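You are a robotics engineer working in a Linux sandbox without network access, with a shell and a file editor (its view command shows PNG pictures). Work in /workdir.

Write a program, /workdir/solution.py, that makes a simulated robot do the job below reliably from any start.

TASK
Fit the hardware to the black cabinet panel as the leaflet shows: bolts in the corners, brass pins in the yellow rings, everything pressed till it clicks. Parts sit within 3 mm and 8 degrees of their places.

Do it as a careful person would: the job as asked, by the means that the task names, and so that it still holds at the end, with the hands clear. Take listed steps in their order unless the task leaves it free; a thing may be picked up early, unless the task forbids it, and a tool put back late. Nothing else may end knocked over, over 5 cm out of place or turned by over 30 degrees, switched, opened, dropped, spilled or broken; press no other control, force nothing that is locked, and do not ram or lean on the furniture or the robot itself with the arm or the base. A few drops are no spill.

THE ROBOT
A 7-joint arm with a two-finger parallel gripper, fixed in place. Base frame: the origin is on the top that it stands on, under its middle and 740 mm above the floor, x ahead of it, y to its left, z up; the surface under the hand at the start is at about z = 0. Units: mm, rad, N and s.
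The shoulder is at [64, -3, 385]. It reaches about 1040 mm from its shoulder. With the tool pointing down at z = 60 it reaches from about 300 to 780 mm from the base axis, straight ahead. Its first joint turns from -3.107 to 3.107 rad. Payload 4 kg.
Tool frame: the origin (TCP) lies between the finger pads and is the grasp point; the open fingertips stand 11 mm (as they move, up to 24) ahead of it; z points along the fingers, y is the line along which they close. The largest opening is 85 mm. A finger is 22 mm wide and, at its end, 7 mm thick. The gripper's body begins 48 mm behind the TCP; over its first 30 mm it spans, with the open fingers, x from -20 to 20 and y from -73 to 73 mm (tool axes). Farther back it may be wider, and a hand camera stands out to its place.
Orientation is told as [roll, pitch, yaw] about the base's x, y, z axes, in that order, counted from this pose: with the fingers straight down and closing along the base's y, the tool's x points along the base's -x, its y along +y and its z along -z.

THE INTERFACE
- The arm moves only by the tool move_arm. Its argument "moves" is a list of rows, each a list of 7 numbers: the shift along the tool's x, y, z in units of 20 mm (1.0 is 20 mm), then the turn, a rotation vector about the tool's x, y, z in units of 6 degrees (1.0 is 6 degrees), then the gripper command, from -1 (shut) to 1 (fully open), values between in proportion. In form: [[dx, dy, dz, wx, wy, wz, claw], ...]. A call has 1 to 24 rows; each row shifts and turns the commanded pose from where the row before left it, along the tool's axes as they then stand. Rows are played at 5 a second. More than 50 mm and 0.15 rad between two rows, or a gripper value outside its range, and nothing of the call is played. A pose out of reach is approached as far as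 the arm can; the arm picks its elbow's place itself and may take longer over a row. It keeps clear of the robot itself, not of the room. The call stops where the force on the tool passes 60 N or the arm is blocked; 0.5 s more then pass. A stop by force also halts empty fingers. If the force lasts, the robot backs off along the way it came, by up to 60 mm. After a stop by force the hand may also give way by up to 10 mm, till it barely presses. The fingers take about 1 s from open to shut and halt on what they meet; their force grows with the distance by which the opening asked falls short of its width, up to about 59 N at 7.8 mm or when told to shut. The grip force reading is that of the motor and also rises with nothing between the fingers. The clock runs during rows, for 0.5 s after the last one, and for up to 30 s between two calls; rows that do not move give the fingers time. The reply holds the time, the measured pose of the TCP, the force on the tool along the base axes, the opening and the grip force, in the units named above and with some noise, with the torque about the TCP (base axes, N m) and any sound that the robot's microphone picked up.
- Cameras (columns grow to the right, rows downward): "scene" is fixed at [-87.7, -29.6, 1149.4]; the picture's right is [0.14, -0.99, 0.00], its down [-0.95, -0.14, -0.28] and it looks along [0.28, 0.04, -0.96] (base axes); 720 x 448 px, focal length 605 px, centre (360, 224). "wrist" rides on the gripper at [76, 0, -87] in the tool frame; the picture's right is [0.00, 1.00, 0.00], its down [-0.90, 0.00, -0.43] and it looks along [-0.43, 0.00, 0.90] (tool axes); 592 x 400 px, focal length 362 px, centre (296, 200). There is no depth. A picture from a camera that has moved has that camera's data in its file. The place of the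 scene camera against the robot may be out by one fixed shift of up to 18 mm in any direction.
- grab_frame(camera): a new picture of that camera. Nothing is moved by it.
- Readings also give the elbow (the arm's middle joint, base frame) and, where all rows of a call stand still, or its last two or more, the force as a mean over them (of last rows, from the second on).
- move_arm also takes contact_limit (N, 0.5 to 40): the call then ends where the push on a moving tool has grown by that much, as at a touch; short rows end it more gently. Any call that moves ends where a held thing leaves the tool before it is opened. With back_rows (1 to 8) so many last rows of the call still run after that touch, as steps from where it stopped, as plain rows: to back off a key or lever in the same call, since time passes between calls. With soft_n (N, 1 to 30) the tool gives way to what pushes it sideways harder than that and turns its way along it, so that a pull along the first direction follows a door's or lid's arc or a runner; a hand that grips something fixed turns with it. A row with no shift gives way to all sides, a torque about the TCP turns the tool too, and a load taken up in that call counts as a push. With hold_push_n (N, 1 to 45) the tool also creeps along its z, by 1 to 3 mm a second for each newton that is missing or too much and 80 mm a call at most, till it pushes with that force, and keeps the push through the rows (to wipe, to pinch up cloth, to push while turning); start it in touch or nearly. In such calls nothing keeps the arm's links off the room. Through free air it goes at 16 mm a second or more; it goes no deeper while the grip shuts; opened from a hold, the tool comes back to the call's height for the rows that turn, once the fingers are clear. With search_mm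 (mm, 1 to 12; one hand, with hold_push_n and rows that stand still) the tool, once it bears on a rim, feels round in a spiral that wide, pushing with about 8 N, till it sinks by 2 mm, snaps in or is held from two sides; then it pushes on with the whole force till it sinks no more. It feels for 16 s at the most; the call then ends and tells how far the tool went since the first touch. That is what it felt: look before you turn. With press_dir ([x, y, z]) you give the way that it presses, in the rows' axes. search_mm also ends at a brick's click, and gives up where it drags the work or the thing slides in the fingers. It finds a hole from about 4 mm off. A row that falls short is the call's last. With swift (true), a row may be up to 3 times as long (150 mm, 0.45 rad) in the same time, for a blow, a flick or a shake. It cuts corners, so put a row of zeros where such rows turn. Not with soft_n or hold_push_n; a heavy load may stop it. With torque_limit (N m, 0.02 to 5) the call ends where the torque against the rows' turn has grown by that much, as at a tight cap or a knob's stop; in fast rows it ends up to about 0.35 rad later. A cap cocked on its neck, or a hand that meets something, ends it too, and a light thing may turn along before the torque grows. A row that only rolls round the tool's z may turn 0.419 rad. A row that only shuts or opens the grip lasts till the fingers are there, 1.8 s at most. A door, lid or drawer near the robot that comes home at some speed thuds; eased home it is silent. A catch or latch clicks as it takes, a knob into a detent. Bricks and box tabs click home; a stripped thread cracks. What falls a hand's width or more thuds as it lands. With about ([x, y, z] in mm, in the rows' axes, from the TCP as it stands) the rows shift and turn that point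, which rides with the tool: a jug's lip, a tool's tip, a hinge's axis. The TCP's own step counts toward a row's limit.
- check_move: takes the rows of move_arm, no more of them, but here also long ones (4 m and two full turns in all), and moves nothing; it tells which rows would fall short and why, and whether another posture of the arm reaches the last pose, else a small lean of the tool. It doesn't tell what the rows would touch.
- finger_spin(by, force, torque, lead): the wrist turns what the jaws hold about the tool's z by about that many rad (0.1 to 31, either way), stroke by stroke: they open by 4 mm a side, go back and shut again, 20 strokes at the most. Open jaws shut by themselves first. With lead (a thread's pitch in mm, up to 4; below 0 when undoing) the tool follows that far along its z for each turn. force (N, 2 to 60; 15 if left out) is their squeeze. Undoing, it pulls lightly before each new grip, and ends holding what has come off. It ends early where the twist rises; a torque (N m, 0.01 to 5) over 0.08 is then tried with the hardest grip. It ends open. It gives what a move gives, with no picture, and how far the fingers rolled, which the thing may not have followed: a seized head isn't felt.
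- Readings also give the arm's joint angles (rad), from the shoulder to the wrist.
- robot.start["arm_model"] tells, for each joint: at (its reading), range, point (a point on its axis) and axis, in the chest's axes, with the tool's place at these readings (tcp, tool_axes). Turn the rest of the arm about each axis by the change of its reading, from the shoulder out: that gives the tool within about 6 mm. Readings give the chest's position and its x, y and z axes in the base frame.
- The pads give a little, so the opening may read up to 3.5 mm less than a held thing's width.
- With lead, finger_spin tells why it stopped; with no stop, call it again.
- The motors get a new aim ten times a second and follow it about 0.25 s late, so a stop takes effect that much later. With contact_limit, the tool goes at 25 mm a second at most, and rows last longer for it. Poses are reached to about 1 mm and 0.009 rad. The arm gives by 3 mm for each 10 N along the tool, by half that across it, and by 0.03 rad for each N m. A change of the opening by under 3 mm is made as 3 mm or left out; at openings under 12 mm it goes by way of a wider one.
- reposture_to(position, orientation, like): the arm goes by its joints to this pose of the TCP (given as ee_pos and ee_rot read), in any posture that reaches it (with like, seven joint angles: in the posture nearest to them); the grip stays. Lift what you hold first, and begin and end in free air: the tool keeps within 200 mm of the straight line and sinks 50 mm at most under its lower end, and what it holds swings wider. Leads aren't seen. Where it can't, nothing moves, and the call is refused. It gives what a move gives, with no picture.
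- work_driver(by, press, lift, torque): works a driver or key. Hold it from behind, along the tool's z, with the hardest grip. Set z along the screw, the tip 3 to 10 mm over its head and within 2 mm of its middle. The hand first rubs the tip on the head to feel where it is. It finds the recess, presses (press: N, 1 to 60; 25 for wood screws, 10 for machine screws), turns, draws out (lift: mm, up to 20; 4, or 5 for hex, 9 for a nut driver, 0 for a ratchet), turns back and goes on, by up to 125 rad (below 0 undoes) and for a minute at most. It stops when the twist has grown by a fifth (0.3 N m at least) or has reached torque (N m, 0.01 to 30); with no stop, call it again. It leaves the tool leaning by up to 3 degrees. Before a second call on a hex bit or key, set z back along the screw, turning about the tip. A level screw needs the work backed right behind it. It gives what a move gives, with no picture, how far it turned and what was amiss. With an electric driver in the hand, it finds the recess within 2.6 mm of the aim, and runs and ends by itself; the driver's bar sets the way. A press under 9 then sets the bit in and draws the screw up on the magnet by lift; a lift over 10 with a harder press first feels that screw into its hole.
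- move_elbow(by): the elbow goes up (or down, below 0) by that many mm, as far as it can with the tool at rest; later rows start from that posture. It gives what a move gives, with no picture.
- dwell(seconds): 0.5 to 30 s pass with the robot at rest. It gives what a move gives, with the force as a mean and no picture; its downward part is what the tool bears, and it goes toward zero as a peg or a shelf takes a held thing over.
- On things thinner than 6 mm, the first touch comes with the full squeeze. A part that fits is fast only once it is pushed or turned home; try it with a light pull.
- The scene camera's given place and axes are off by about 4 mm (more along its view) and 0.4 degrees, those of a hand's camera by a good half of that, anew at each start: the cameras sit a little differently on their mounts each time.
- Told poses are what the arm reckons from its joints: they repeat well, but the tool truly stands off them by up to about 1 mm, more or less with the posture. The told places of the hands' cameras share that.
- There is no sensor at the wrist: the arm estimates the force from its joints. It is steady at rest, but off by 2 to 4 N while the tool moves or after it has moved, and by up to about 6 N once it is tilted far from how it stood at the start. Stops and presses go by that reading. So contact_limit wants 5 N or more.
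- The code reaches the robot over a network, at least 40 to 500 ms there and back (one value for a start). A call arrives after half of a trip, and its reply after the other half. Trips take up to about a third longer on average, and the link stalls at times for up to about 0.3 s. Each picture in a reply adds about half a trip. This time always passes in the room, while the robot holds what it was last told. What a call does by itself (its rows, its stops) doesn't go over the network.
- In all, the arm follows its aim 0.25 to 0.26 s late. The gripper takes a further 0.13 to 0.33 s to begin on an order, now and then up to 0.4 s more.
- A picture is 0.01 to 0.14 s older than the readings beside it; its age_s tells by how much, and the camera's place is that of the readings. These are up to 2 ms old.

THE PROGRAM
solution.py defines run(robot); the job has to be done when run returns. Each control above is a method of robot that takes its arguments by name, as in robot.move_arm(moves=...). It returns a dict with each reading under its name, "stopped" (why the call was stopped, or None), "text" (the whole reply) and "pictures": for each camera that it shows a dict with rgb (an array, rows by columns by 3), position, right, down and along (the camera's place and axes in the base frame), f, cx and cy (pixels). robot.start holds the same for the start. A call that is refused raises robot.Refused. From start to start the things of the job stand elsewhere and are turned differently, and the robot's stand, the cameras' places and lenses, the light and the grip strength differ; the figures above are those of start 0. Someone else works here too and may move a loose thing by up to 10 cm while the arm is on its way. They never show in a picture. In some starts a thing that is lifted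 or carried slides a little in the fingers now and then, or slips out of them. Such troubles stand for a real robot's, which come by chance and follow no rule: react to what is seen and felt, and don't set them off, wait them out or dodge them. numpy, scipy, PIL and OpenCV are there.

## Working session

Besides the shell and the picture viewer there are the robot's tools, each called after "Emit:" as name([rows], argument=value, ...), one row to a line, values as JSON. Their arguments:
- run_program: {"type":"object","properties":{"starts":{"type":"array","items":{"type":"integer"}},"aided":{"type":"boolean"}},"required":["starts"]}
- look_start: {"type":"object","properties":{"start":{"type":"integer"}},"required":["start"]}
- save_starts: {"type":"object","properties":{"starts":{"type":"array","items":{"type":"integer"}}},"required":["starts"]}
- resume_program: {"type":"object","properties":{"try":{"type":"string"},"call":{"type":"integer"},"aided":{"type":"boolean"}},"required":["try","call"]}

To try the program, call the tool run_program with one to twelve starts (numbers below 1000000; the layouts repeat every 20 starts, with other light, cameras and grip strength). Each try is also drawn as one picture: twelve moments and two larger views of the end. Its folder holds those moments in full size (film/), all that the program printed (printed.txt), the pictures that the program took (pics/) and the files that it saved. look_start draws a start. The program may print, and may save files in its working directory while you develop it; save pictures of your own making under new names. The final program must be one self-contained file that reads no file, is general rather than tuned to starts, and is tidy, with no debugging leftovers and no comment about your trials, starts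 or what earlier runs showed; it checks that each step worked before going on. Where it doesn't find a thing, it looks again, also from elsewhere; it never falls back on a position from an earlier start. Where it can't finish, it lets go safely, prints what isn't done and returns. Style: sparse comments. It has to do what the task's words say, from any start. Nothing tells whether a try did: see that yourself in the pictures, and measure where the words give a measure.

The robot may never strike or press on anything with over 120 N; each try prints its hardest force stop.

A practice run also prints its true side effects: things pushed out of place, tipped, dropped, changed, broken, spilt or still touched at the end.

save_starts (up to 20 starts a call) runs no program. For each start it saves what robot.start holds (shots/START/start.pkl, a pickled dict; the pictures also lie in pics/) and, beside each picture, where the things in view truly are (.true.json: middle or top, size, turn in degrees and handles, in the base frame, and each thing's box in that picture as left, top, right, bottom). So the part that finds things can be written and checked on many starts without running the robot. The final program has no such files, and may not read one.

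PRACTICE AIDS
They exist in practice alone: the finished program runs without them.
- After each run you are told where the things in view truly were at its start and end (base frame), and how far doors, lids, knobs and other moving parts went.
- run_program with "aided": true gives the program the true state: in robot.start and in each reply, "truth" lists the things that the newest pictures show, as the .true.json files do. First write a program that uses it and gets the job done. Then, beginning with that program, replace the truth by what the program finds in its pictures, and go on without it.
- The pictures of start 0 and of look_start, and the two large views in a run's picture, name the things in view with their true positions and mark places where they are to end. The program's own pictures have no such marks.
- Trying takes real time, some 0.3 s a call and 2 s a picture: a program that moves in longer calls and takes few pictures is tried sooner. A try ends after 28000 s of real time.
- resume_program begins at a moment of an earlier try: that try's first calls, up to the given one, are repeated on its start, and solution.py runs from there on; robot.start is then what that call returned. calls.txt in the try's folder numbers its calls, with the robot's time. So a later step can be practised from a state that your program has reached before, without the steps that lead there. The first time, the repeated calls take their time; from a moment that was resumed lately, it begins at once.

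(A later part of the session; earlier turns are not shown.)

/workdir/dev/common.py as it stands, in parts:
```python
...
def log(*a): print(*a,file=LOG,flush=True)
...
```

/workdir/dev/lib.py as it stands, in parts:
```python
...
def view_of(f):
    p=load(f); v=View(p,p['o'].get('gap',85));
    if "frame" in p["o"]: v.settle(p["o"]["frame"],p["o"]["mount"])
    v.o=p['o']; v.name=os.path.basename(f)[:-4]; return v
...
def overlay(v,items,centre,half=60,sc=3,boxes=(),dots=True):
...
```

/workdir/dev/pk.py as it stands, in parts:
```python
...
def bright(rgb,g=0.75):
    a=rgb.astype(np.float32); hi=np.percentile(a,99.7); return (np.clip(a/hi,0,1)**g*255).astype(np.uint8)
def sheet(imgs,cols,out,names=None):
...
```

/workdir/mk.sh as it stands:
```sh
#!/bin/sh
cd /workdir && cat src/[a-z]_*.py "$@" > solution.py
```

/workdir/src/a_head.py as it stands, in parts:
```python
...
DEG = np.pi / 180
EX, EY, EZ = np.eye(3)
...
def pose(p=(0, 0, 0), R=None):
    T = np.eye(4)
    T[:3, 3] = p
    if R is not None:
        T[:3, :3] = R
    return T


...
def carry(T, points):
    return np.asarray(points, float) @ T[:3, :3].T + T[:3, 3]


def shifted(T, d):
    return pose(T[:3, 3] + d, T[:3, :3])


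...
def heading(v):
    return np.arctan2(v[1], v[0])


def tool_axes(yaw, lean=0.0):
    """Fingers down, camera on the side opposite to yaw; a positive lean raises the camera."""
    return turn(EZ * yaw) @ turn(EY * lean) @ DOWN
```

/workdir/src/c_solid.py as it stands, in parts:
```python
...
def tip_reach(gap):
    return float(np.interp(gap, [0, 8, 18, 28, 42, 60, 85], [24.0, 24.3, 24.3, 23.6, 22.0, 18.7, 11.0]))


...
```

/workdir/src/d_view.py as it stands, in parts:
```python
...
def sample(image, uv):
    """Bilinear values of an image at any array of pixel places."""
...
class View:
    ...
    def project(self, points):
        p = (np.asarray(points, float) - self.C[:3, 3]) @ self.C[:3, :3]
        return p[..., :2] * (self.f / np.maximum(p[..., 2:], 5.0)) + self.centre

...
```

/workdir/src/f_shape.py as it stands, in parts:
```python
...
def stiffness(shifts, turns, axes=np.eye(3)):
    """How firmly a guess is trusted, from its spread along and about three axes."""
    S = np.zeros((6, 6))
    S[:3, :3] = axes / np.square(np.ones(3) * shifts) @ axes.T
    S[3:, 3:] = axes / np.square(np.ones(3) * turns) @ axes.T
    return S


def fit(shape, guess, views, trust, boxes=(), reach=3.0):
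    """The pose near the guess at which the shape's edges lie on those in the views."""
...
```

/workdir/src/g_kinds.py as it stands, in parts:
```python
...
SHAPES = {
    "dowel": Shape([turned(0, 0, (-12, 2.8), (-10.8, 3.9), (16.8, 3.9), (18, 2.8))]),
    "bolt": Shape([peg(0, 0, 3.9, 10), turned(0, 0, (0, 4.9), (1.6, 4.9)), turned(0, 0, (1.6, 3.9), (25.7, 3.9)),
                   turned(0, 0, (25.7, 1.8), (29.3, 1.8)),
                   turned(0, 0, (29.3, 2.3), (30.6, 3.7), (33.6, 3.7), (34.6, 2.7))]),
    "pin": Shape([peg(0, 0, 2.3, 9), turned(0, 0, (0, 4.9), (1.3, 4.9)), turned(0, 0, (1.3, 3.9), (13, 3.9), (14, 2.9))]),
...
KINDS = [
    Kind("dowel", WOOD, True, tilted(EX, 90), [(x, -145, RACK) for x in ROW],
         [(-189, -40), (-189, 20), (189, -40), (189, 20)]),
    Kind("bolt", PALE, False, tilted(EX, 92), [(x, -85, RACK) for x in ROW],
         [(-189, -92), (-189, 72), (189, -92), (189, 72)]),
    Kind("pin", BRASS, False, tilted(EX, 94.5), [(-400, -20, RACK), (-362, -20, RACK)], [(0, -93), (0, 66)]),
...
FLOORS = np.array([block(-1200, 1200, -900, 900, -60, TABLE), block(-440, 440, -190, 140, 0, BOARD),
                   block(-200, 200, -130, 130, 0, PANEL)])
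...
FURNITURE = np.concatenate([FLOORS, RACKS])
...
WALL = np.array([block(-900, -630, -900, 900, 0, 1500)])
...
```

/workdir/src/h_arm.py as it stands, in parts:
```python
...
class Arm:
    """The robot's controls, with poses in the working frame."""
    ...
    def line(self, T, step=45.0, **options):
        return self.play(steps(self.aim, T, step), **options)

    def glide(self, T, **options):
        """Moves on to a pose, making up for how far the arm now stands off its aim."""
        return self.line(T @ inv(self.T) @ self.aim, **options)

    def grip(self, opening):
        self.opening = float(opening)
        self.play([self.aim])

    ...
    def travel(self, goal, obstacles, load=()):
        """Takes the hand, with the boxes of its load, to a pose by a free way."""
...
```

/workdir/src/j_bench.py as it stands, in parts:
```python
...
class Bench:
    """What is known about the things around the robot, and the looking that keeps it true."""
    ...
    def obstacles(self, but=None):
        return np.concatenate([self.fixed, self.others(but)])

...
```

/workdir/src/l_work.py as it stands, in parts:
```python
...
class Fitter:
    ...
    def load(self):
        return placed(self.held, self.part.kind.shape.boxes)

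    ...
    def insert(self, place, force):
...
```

```bash
cd /workdir; tail -22 runs/020_start225/log.txt | grep -v "glide\|push" | cut -c1-170 | sed 's/  */ /g';  echo; grep -v "glide\|^slack\|reposture\|push" runs/020_start220/log.txt | cut -c1-200 | sed 's/  */ /g' | head -48
```

```text
CHECK started hanger cover fit [-0.2 -0.1 6.6] tilt 3.3 0.66 truth (array([-0.6, -0.1, 5.9]), 4, 180) w084
press lean 0 [-0.2 -1.3 18.6]
 reposture [ 0.4 0.7 0.9 2.2 -1.0 0.7 -1.1] [-0.2 0.6 -0.0 2.2 -0.1 0.4 -2.1]
CHECK pressed hanger cover fit [0.0 0.1 6.6] tilt 4.5 0.62 truth (array([-0.6, -0.1, 5.9]), 4, 180) w086

locate pin [-335.8 68.1 19.8] 0.46 -> True [-336.0 68.0 19.8] 0.51 tilt 95 views 22 23
missing []
===== dowel [-189.0 -40.0]
locate dowel [-305.0 -143.8 30.2] 0.70 -> True [-305.2 -143.9 29.9] 0.63 tilt 0 views 24 25
plan 1.9 99.0
pick dowel seen 0.74 of 0.63 moved [ 0.2 -0.1 0.0] 0.1 deg w026
gripped 123.1 [-304.6 -144.0 54.1] err [ 0.4 0.4 -0.4] 0.006 F [ 0.0 1.2 -0.3] gap 8.1 52.7 
inhand 0.71>0.78 [-0.1 -0.0 -0.1] [ 0.0 -0.2 -0.0] w027
floor lift 0.0 lean 0
CHECK started dowel fit [0.0 0.1 5.3] tilt 0.9 0.78 truth (array([0.0, 0.9, 4.9]), 1, -90) w028
press lean 0 [ 0.8 -0.1 13.5]
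 ! 167.8 [-187.7 -40.6 74.1] [-0.0 2.0 24.0] ['heard: snap']
CHECK clicked dowel fit [-0.0 0.3 0.7] tilt 2.3 0.71 truth (array([ 0.0, 0.9, -0.1]), 2, -90) w030
===== bolt [-189.0 -92.0]
 ! 227.6 [-314.9 -71.2 151.1] [ 1.0 1.0 -1.0] ['out of reach, approached as far as the arm can: row 16 (row 16: joint 5, 7 at its end (1 is at the shoulder); short by 7.0 mm and 0.122 rad)']
locate bolt [-349.8 -84.0 39.3] 0.49 -> True [-349.8 -84.3 39.1] 0.52 tilt 1 views 32 33
plan 1.4 99.0
pick bolt seen 0.64 of 0.52 moved [ 0.4 0.4 -0.1] 0.6 deg w034
gripped 248.5 [-350.3 -83.4 56.1] err [-0.6 0.4 0.2] 0.006 F [-0.6 0.7 0.2] gap 7.6 52.9 
inhand 0.53>0.54 [-0.0 -0.1 -0.1] [ 0.1 0.1 -0.0] w035
floor lift 0.0 lean 0
 ! 264.2 [-189.4 -91.4 62.9] [1.0 0.0 8.0] ['heard: snap']
CHECK clicked bolt fit [0.0 0.3 0.4] tilt 1.1 0.66 truth (array([-0.1, 0.9, -0.4]), 1, -30) w036
===== pin [ 0.0 -93.0]
locate pin [-403.1 19.4 19.8] 0.58 -> True [-402.8 19.6 19.8] 0.60 tilt 94 views 38 39
plan inf 7.1
pick pin seen 0.75 of 0.60 moved [-0.1 -0.1 -0.0] 0.4 deg w040
gripped 311.8 [-394.9 19.7 47.6] err [-2.1 1.4 6.6] 0.009 F [1.2 1.3 6.2] gap 0.0 43.1 
TROUBLE the part is not in the fingers
===== clip [-110.0 98.0]
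locate clip [-243.5 15.7 22.0] 0.73 -> True [-243.6 15.4 22.1] 0.71 tilt 90 views 41 42
plan inf 2.7
pick clip seen 0.66 of 0.71 moved [ 0.2 0.4 -0.2] 0.8 deg w043
gripped 342.2 [-245.7 6.6 42.8] err [ 0.4 -0.2 -0.5] 0.004 F [-0.6 1.1 -1.1] gap 28.1 52.5 
inhand 0.62>0.81 [ 0.2 -0.1 0.7] [-0.0 1.0 -0.0] w044
locate clip [-0.5 20.2 45.4] 0.71 -> True [ 0.0 19.8 45.6] 0.73 tilt 0 views 45 46
plan 1.3 99.0
pick clip seen 0.85 of 0.73 moved [-0.1 -0.2 -0.1] 0.3 deg w047
gripped 402.6 [ 0.1 19.5 67.5] err [ 0.6 -0.7 -0.4] 0.005 F [-0.7 1.1 0.3] gap 14.0 52.8 
inhand 0.68>0.76 [ 0.3 -0.0 -0.2] [ 0.0 1.0 -0.0] w048
floor lift 0.0 lean 1
CHECK started clip fit [-0.3 0.4 1.3] tilt 1.4 0.80 truth (array([ 0.3, -0.3, 1.3]), 0, 0) w049
press lean 0 [-0.9 -0.2 9.8]
 ! 459.4 [-110.7 97.9 72.6] [ 2.0 -4.0 26.0] ['heard: snap']
CHECK clicked clip fit [-0.1 0.3 -0.0] tilt 0.3 0.86 truth (array([0.3, 0.7, 0.3]), 0, 0) w051
===== plate [-122.0 -93.0]
locate plate [ 279.7 -145.6 27.5] 0.60 -> True [ 279.7 -145.5 27.4] 0.59 tilt 1 views 53 54
plan 2.3 99.0
```

```bash
cd /workdir; grep -A3 "^pick pin" runs/020_start220/log.txt | cut -c1-200; grep "CHECK\|TROUBLE\|snap" runs/020_start220/log.txt | tail -16| cut -c1-150 | sed 's/  */ /g'; cat > dev/ov.py <<'E'
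from lib import *
# usage: ov.py RUN cols scale half name...
d=glob.glob('/workdir/runs/'+sys.argv[1])[-1]; cols,sc,half=int(sys.argv[2]),float(sys.argv[3]),int(sys.argv[4]); I=[];N=[]
for n in sys.argv[5:]:
    v=view_of(f'{d}/{n.rstrip("-")}.pkl')
    if os.path.exists(f'{d}/{n.rstrip("-")}.ov') and half:
        items,c=pickle.load(open(f'{d}/{n.rstrip("-")}.ov','rb')); I.append(overlay(v,[] if n.endswith('-') else [(SHAPES[s],T) for s,T in items],c,half,sc))
    else: I.append(cv2.resize(bright(v.rgb),None,fx=2*half*sc/400 if half else sc,fy=2*half*sc/400 if half else sc,interpolation=cv2.INTER_AREA))
    N.append(n)
sheet(I,cols,'/tmp/a.png',N)
E
python3 - <<'E'
import sys; sys.path.insert(0,'/workdir/dev')
from lib import *
v=view_of('/workdir/runs/020_start220/w040.pkl'); print(v.o['T'],v.o['q'])
I=[bright(v.rgb)]+[bright(view_of(f'/workdir/runs/020_start225/w0{n}.pkl').rgb) for n in (80,81,83,84,85)]
sheet(I,3,'/tmp/a.png')
E
```

```text
pick pin seen 0.75 of 0.60 moved [-0.1 -0.1 -0.0] 0.4 deg w040
gripped 311.8 [-394.9   19.7   47.6] err [-2.1  1.4  6.6] 0.009 F [1.2 1.3 6.2] gap 0.0 43.1  
TROUBLE the part is not in the fingers
===== clip [-110.0   98.0]
TROUBLE the part is not in the fingers
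CHECK started clip fit [-0.3 0.4 1.3] tilt 1.4 0.80 truth (array([ 0.3, -0.3, 1.3]), 0, 0) w049
 ! 459.4 [-110.7 97.9 72.6] [ 2.0 -4.0 26.0] ['heard: snap']
CHECK clicked clip fit [-0.1 0.3 -0.0] tilt 0.3 0.86 truth (array([0.3, 0.7, 0.3]), 0, 0) w051
 ! 539.8 [-125.7 -92.6 57.7] [ 3.0 2.0 13.0] ['heard: snap']
CHECK clicked plate fit [-0.5 0.2 0.3] tilt 0.6 0.69 truth (array([-0.1, 0.7, -0.3]), 0, 180) w057
CHECK started hinge fit [ 1.0 -0.3 6.9] tilt 11.8 0.34 truth (array([ 1.8, -0.1, 0.2]), 22, 6) w067
 ! 677.1 [-115.9 -96.2 79.8] [ 8.0 -2.0 34.0] ['heard: snap']
CHECK clicked hinge fit [-0.5 0.3 0.8] tilt 0.3 0.70 truth (array([-1.2, 0.9, 0.2]), 0, -1) w069
 ! 738.3 [-122.2 -90.1 79.2] [-0.0 1.0 21.0] ['heard: snap']
CHECK clicked hinge cover fit [-1.0 0.6 1.0] tilt 1.3 0.79 truth (array([402.3, 185.9, -23.5]), 0, 0) w075
CHECK started hanger fit [0.1 0.2 1.5] tilt 0.6 0.77 truth None w081
 ! 834.6 [134.6 65.9 74.7] [-2.0 -1.0 33.0] ['heard: snap']
CHECK clicked hanger fit [-0.2 -0.0 0.1] tilt 0.8 0.71 truth None w083
CHECK started hanger cover fit [-0.4 0.2 6.5] tilt 3.2 0.79 truth None w089
CHECK pressed hanger cover fit [-0.7 0.6 6.3] tilt 3.8 0.82 truth None w091
[[  -0.99    0.05    0.1  -396.27]
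 [   0.05    1.     -0.01   19.19]
 [  -0.1    -0.     -1.     71.63]
 [   0.      0.      0.      1.  ]] [ 1.03  1.02 -0.02  1.36  0.07  0.85  0.43]
```

View /tmp/a.png

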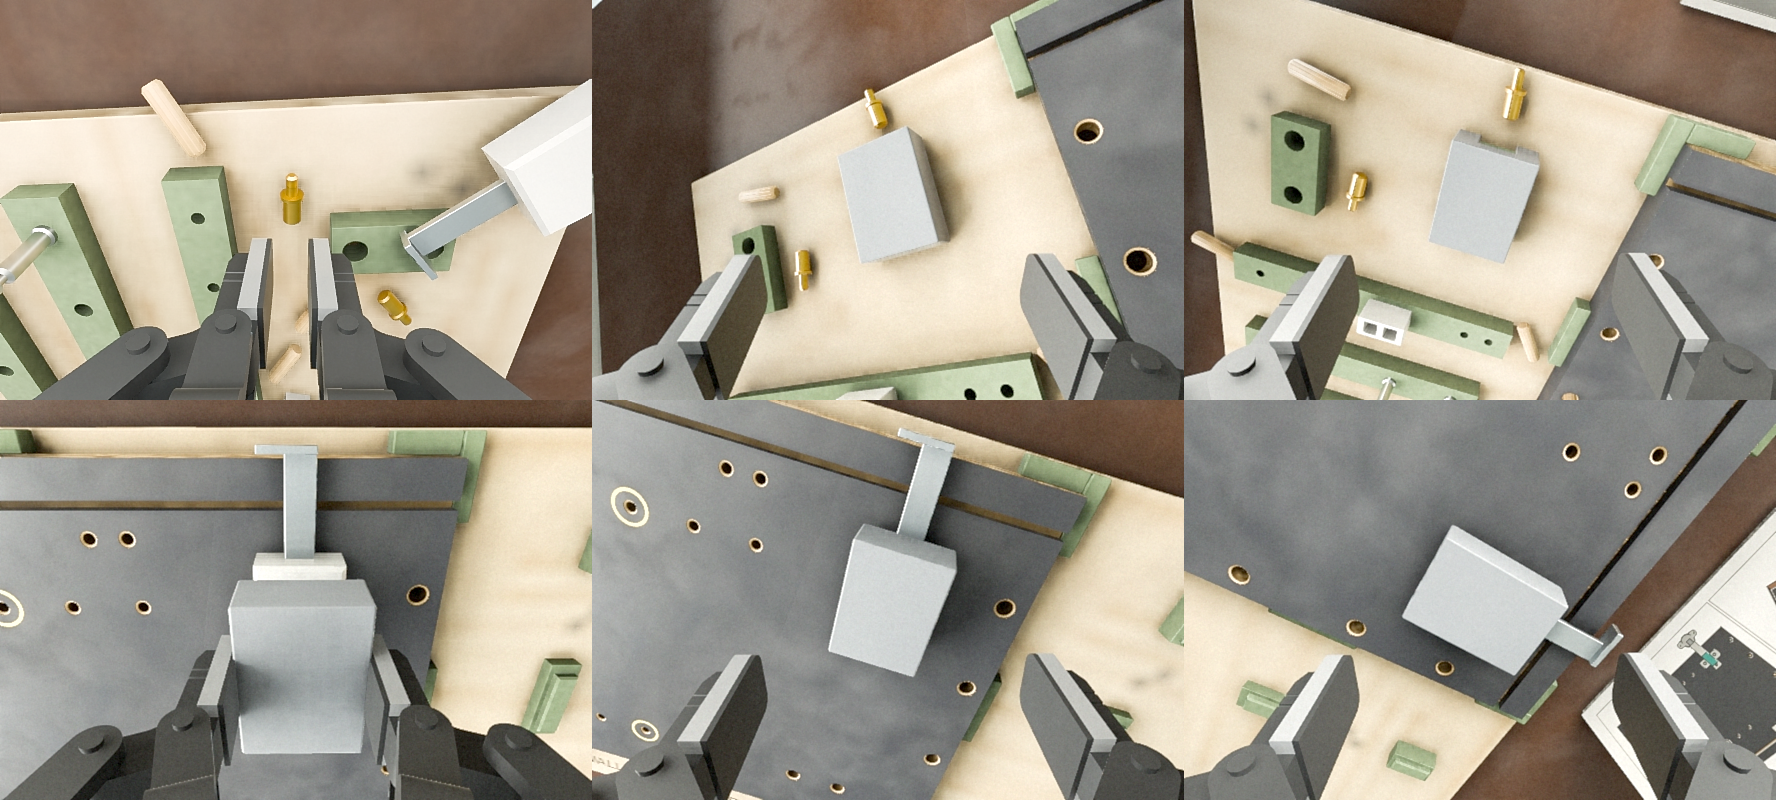

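```bash
cd /workdir; python3 - <<'E'
import sys; sys.path.insert(0,'/workdir/dev')
from lib import *
I=[]
for f,x0 in (('020_start220/w040',11),('020_start225/w081',11)):
    v=view_of(f'/workdir/runs/{f}.pkl'); T=v.o['T']; g=v.o['gap']; sc=7; tip=tip_reach(g); print(g)
    ys=g/2+np.arange(-8,42,1/sc); zs=tip+np.arange(6,-64,-1/sc)
    Y,Z=np.meshgrid(ys,zs); P=carry(T,np.dstack([np.full_like(Y,x0),Y,Z]))
    im=bright(np.clip(sample(v.rgb,v.project(P)),0,255),0.55).copy()
    for k in range(0,40,5): cv2.line(im,((k+8)*sc,0),((k+8)*sc,im.shape[0]),(255,0,0) if k%10==0 else (0,150,255),1)
    for k in range(0,64,10): cv2.line(im,(0,(k+6)*sc),(im.shape[1],(k+6)*sc),(255,0,0),1)
    I.append(im)
v=view_of('/workdir/runs/020_start225/w081.pkl'); kind=KINDS[-1]; T=fit(kind.shape,kind.homes[0],[v,view_of('/workdir/runs/020_start225/w080.pkl')],stiffness(3,0.1),FLOORS)
print(T[:3,3],heading(T[:,0])/DEG)
for y in (28.8,-28.8):
  sc=7; X,Z=np.meshgrid(np.arange(-25,25,1/sc),np.arange(40,-30,-1/sc)); w=v if y>0 else view_of('/workdir/runs/020_start225/w080.pkl')
  im=bright(np.clip(sample(w.rgb,w.project(carry(T,np.dstack([X,np.full_like(X,y),Z])))),0,255),1).copy()
  for k in range(-20,21,10): cv2.line(im,((k+25)*sc,0),((k+25)*sc,100),(255,0,0),1)
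  for k in range(0,21,10): cv2.line(im,(0,(40-k)*sc),(30,(40-k)*sc),(255,0,0),1)
  I.append(im)
sheet(I,4,'/tmp/a.png')
E
```

```text
12.4
85.1
[-279.95   76.16   14.71] 0.21861274700682778
```

View /tmp/a.png

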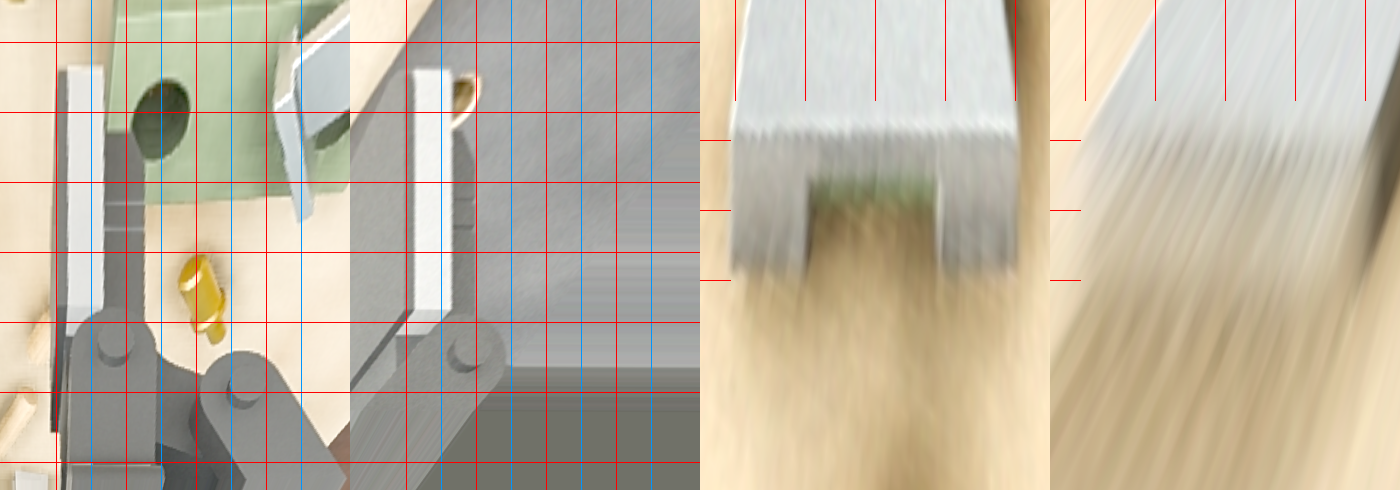

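```bash
cd /workdir; cat > dev/x2.py <<'E'
def run(robot):
    a=Arm(robot); b=Bench(a)
    a.opening=0
    for yaw,name in ((np.pi,'thick'),(np.pi/2,'wide')):
      R=tool_axes(yaw)
      for d in ((1.5,3,4.5,6,8,11,14) if name=='thick' else (2,8,14)):
        X=-60 
        top=lambda y,z: pose((X,y,z+24),R)
        a.travel(top(160,45),np.concatenate([FURNITURE,WALL,b.tall[1:]])) if d<=2 and name=='thick' and False else None
        P=lambda x,z: pose((x,-50,z+24),tool_axes(yaw+np.pi/2))
        if d<=2: a.travel(P(-222,50),b.obstacles()); a.grip(0)
        a.line(P(-222,33-d)); a.glide(P(-219,33-d)); f0=a.force.copy()
        rows=[]
        for k in range(12):
            a.line(shifted(a.aim,EX*1.5)); rows.append((-200-a.T[0,3],(a.force-f0)[0]))
            if rows[-1][1]<-7: break
        log(name,'depth %.1f'%(33+24-a.T[2,3]),' '.join('%.1f:%.0f'%r for r in rows[-3:]))
        a.line(P(-222,33-d))
E
./mk.sh dev/common.py dev/x2.py
```

```text
(no output)
```

Emit:
run_program(starts=[227])

```text
start 227: the program ran to its end; ended at 156 s after 150 calls; force stops 0; side effects: none; picture: runs/021_start227/film.png
truly, at the start (base frame, mm): wooden dowel middle [354.0, 444.0, 19.0], turned -68.0 degrees; wooden dowel middle [447.0, 482.0, 19.0], turned 33.0 degrees; wooden dowel middle [180.0, 153.0, 19.0], turned 77.0 degrees; wooden dowel middle [348.0, 419.0, 19.0], turned -45.0 degrees; connecting bolt middle [245.0, 515.0, 39.0], turned -90.0 degrees; connecting bolt middle [245.0, 470.0, 39.0], turned -90.0 degrees; connecting bolt middle [245.0, 425.0, 39.0], turned -90.0 degrees; connecting bolt middle [245.0, 380.0, 39.0], turned -90.0 degrees; brass shelf pin middle [340.0, 529.0, 20.0], turned 118.0 degrees; brass shelf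 pin middle [144.0, 586.0, 5.0], turned 44.0 degrees; back panel clip middle [310.0, 435.0, 31.0], turned -90.0 degrees; back panel clip middle [341.0, 369.0, 22.0], turned 107.0 degrees; cross plate middle [269.0, -229.0, 25.0], turned -18.0 degrees; door hinge middle [301.0, -160.0, 28.0], turned -90.0 degrees; door hinge middle [250.0, -336.0, 21.0], turned -172.0 degrees; hinge cover middle [423.0, -160.0, 32.0], turned -90.0 degrees
truly, at the end (base frame, mm): wooden dowel middle [354.0, 444.0, 19.0], turned -68.0 degrees; wooden dowel middle [447.0, 481.0, 19.0], turned 33.0 degrees; wooden dowel middle [180.0, 153.0, 19.0], turned 77.0 degrees; wooden dowel middle [348.0, 419.0, 19.0], turned -45.0 degrees; connecting bolt middle [245.0, 515.0, 39.0], turned -90.0 degrees; connecting bolt middle [245.0, 470.0, 39.0], turned -90.0 degrees; connecting bolt middle [245.0, 425.0, 39.0], turned -90.0 degrees; connecting bolt middle [245.0, 380.0, 39.0], turned -90.0 degrees; brass shelf pin middle [340.0, 529.0, 20.0], turned 118.0 degrees; brass shelf pin middle [144.0, 586.0, 5.0], turned 44.0 degrees; back panel clip middle [310.0, 435.0, 31.0], turned -90.0 degrees; back panel clip middle [341.0, 369.0, 22.0], turned 107.0 degrees; cross plate middle [269.0, -229.0, 25.0], turned -18.0 degrees; door hinge middle [301.0, -160.0, 28.0], turned -90.0 degrees; door hinge middle [250.0, -336.0, 21.0], turned -172.0 degrees; hinge cover middle [423.0, -160.0, 32.0], turned -90.0 degrees
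```

```bash
cd /workdir; cat runs/021_start227/log.txt | cut -c1-160
```

```text
   reposture [ 1.9  0.9  1.5  2.4 -0.8  0.7 -0.7] [ 1.0  0.4 -0.0  2.3  0.8  0.6 -2.5]
thick depth 0.8 6.1:0 5.7:-2 5.2:-4
thick depth 3.0 5.6:-5 5.6:-7 5.5:-9
thick depth 5.1 5.8:-2 5.7:-4 5.7:-6
thick depth 5.3 5.7:-3 5.6:-5 5.5:-7
thick depth 6.6 10.7:-4 10.6:-5 10.6:-7
thick depth 11.1 12.2:-4 12.2:-6 12.1:-8
thick depth 13.6 12.2:-4 12.2:-6 12.1:-9
wide depth 2.3 10.6:-3 10.5:-5 10.5:-7
wide depth 8.1 10.5:-5 10.5:-7 10.4:-8
wide depth 14.1 10.8:-4 10.7:-6 10.7:-9
```

```bash
cd /workdir && cat mk.sh && wc -l src/*.py dev/*.py && cat src/a_head.py src/b_kin.py src/c_solid.py
```

```text
#!/bin/sh
cd /workdir && cat src/[a-z]_*.py "$@" > solution.py
    84 src/a_head.py
    63 src/b_kin.py
    67 src/c_solid.py
    87 src/d_view.py
   114 src/e_panel.py
   150 src/f_shape.py
   123 src/g_kinds.py
   174 src/h_arm.py
   332 src/i_find.py
   154 src/j_bench.py
   189 src/k_grasp.py
   140 src/l_work.py
    35 dev/base0.py
    39 dev/common.py
    14 dev/data.py
    76 dev/hand0.py
    21 dev/lib.py
    20 dev/m1.py
    15 dev/m2.py
    27 dev/model1.py
    10 dev/ov.py
    24 dev/pk.py
    58 dev/shapefit.py
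    10 dev/sheet.py
    33 dev/survey0.py
     4 dev/survey1.py
     6 dev/t_crop.py
    11 dev/t_dbg.py
    19 dev/t_geom.py
     9 dev/t_home.py
     8 dev/t_kin.py
    19 dev/t_list.py
    12 dev/t_panel.py
    24 dev/t_plan.py
    23 dev/t_search.py
    14 dev/tab.py
    28 dev/tab2.py
    33 dev/x1.py
    18 dev/x2.py
  2287 total
"""Fits the cabinet hardware to the panel in the leaflet's order."""
import itertools

import cv2
import numpy as np
from scipy import ndimage
from scipy.optimize import least_squares
from scipy.spatial import ConvexHull, cKDTree
from scipy.spatial.transform import Rotation

DEG = np.pi / 180
EX, EY, EZ = np.eye(3)
DOWN = np.diag([-1.0, 1.0, -1.0])


class Trouble(Exception):
    """A step did not work out."""


# ---------------------------------------------------------------- geometry

def unit(v):
    v = np.asarray(v, float)
    return v / np.linalg.norm(v, axis=-1, keepdims=True)


def turn(w):
    return cv2.Rodrigues(np.asarray(w, float))[0]


def turn_of(R):
    return Rotation.from_matrix(R).as_rotvec()


def wrap(a):
    return (a + np.pi) % (2 * np.pi) - np.pi


def pose(p=(0, 0, 0), R=None):
    T = np.eye(4)
    T[:3, 3] = p
    if R is not None:
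        T[:3, :3] = R
    return T


def flat(x, y, z, yaw=0.0):
    return pose((x, y, z), turn(EZ * yaw))


def inv(T):
    return pose(-T[:3, :3].T @ T[:3, 3], T[:3, :3].T)


def carry(T, points):
    return np.asarray(points, float) @ T[:3, :3].T + T[:3, 3]


def shifted(T, d):
    return pose(T[:3, 3] + d, T[:3, :3])


def nudged(T, step):
    """T shifted by step[:3] and turned about its own origin by step[3:]."""
    return pose(T[:3, 3] + step[:3], turn(step[3:]) @ T[:3, :3])


def apart(A, B):
    return np.linalg.norm(A[:3, 3] - B[:3, 3]), np.linalg.norm(turn_of(A[:3, :3].T @ B[:3, :3]))


def between(A, B, t):
    w = turn_of(A[:3, :3].T @ B[:3, :3])
    return pose(A[:3, 3] * (1 - t) + B[:3, 3] * t, A[:3, :3] @ turn(w * t))


def heading(v):
    return np.arctan2(v[1], v[0])


def tool_axes(yaw, lean=0.0):
    """Fingers down, camera on the side opposite to yaw; a positive lean raises the camera."""
    return turn(EZ * yaw) @ turn(EY * lean) @ DOWN


# ---------------------------------------------------------------- the arm

class Kinematics:
    """Joint angles of the arm with its elbow up, good to a few degrees."""

    def __init__(self, start):
        model = start["arm_model"]
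        chest = np.array(start["chest position"], float)
        self.frame = np.eye(4)
        self.at = np.array(model["at"])
        self.points = np.array(model["point"]) + chest
        self.axes = unit(model["axis"])
        axes = Rotation.from_matrix(np.array(model["tool_axes"]).T).as_matrix()
        self.tool = pose(np.array(model["tcp"]) + chest, axes)
        self.zero, points, self.zero_axes = self.chain(np.zeros(7))
        self.shoulder = np.array([points[0][0], points[0][1], points[1][2]])
        self.upper = points[3][2] - points[1][2]
        self.fore = points[5][2] - points[3][2]
        self.hand = self.zero[2, 3] - points[5][2]
        self.signs = np.sign(self.zero_axes[np.arange(7), [2, 1, 2, 1, 2, 1, 2]])

    def chain(self, q):
        T, points, axes = np.eye(4), [], []
        for point, axis, angle in zip(self.points, self.axes, q - self.at):
            points.append(carry(T, point))
            axes.append(T[:3, :3] @ axis)
            R = turn(axis * angle)
            T = T @ pose(point - R @ point, R)
        return T @ self.tool, np.array(points), np.array(axes)

    def forward(self, q):
        return inv(self.frame) @ self.chain(q)[0]

    def solve(self, T):
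        """The joint angles for a tool pose, or None if it is out of reach."""
        T = self.frame @ T
        w = T[:3, 3] - self.hand * T[:3, 2] - self.shoulder
        c = (w @ w - self.upper ** 2 - self.fore ** 2) / (2 * self.upper * self.fore)
        if not np.cos(2.5) < c < np.cos(0.25) or np.hypot(w[0], w[1]) < 120:
            return None
        elbow = np.arccos(c)
        lift = np.arctan2(np.hypot(w[0], w[1]), w[2]) - np.arctan2(
            self.fore * np.sin(elbow), self.upper + self.fore * c)
        W = (turn(EZ * heading(w)) @ turn(EY * (lift + elbow))).T @ T[:3, :3] @ self.zero[:3, :3].T
        twist, bend = np.arctan2(W[1, 2], W[0, 2]), np.arccos(np.clip(W[2, 2], -1, 1))
        roll = np.arctan2(W[1, 0] - W[0, 1], W[0, 0] + W[1, 1])
        if abs(twist) > (2.1 if bend > 0.35 else np.pi / 2):
            twist, bend = wrap(twist + np.pi), -bend
        twist *= min(1.0, abs(bend) / 0.15)
        return np.array([heading(w), lift, 0, elbow, twist, bend, wrap(roll - twist)]) * self.signs

    def strain(self, T):
        """0 for an easy pose, rising toward the joints' ends, infinite past them."""
        q = self.solve(T)
        if q is None:
            return np.inf
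        q = np.abs(q)
        room = np.array([2.9 - q[0], 2.5 - q[3], q[3] - 0.25, 1.97 - q[5], 2.9 - q[6]])
        if room.min() < 0:
            return np.inf
        return float(np.sum(np.clip(1 - room / [0.3, 0.08, 0.4, 0.25, 0.4], 0, 1) ** 2) + 0.1 * q[4] ** 2)


# ---------------------------------------------------------------- clearance

def block(x0, x1, y0, y1, z0, z1):
    """A box as its frame; the last row holds its half sizes."""
    B = pose(((x0 + x1) / 2, (y0 + y1) / 2, (z0 + z1) / 2))
    B[3, :3] = abs(x1 - x0) / 2, abs(y1 - y0) / 2, abs(z1 - z0) / 2
    return B


def placed(T, boxes):
    boxes = np.array(boxes, float).reshape(-1, 4, 4)
    boxes[:, :3] = T[:3, :3] @ boxes[:, :3]
    boxes[:, :3, 3] += T[:3, 3]
    return boxes


def nearby(boxes, point, reach):
    outside = np.abs(np.einsum("bi,bij->bj", point - boxes[:, :3, 3], boxes[:, :3, :3])) - boxes[:, 3, :3]
    return boxes[np.linalg.norm(np.maximum(outside, 0), axis=1) < reach]


def clearances(A, B, shifts, cap):
    """The least gap between two sets of boxes for each shift of the first; below 0 they overlap."""
    d = B[None, :, :3, 3] - A[:, None, :3, 3]
    outside = np.abs(np.einsum("abi,bij->abj", d, B[:, :3, :3])) - B[None, :, 3, :3]
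    rough = np.linalg.norm(np.maximum(outside, 0), axis=2) - np.linalg.norm(A[:, 3, :3], axis=1)[:, None]
    i, j = np.nonzero(rough < cap + np.linalg.norm(shifts, axis=1).max())
    if not len(i):
        return np.full(len(shifts), float(cap))
    a, b = A[i, :3, :3].transpose(0, 2, 1), B[j, :3, :3].transpose(0, 2, 1)
    axes = np.concatenate([a, b, np.cross(a[:, :, None], b[:, None]).reshape(-1, 9, 3)], axis=1)
    length = np.linalg.norm(axes, axis=2, keepdims=True)
    axes = np.where(length > 0.05, axes / np.maximum(length, 0.05), a[:, :1])
    sizes = np.abs(axes @ A[i, :3, :3]) @ A[i, 3, :3, None] + np.abs(axes @ B[j, :3, :3]) @ B[j, 3, :3, None]
    gaps = np.abs(axes @ d[i, j, :, None] - axes @ shifts.T) - sizes
    return np.minimum(gaps.max(axis=1).min(axis=0), cap)


def clearance(A, B, cap=30.0):
    return float(clearances(A, B, np.zeros((1, 3)), cap)[0])


CAMERA = pose((75.6, 0, -87.45), turn(EY * -25.47 * DEG) @ turn(EZ * 90 * DEG))


def tip_reach(gap):
    return float(np.interp(gap, [0, 8, 18, 28, 42, 60, 85], [24.0, 24.3, 24.3, 23.6, 22.0, 18.7, 11.0]))


def finger_boxes(gap):
    tip, y = tip_reach(gap), gap / 2
    return np.array([block(-w, w, s * y, s * (y + t), tip - back, tip - front) for s in (1, -1)
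                     for w, t, front, back in ((11, 7.5, 0, 19), (12, 14, 19, 38))])


def body_boxes(gap):
    tip, y = tip_reach(gap), gap / 2
    return np.array([block(-19, 19, s * max(y - 10, 0), s * (y + 30), -48, tip - 38) for s in (1, -1)] + [
        block(-20, 20, -73, 73, -78, -48), block(-38, 38, -50, 50, -145, -78), block(-47, 47, -47, 47, -355, -145),
        block(20, 70, -15, 15, -140, -95), block(40, 90, -46, 46, -200, -140),
        placed(CAMERA, block(-22, 22, -22, 22, -26, 2))[0]])


ROBOT_STAND = np.array([block(-90, 127, -134, 224, 68, 102), block(-90, 90, -90, 90, 0, 70),
                        block(-122, 122, -45, 45, 0, 70), block(-45, 45, -122, 122, 0, 70),
                        block(5, 115, -55, 55, 100, 440), block(-85, 5, 125, 215, 100, 1200)])
```

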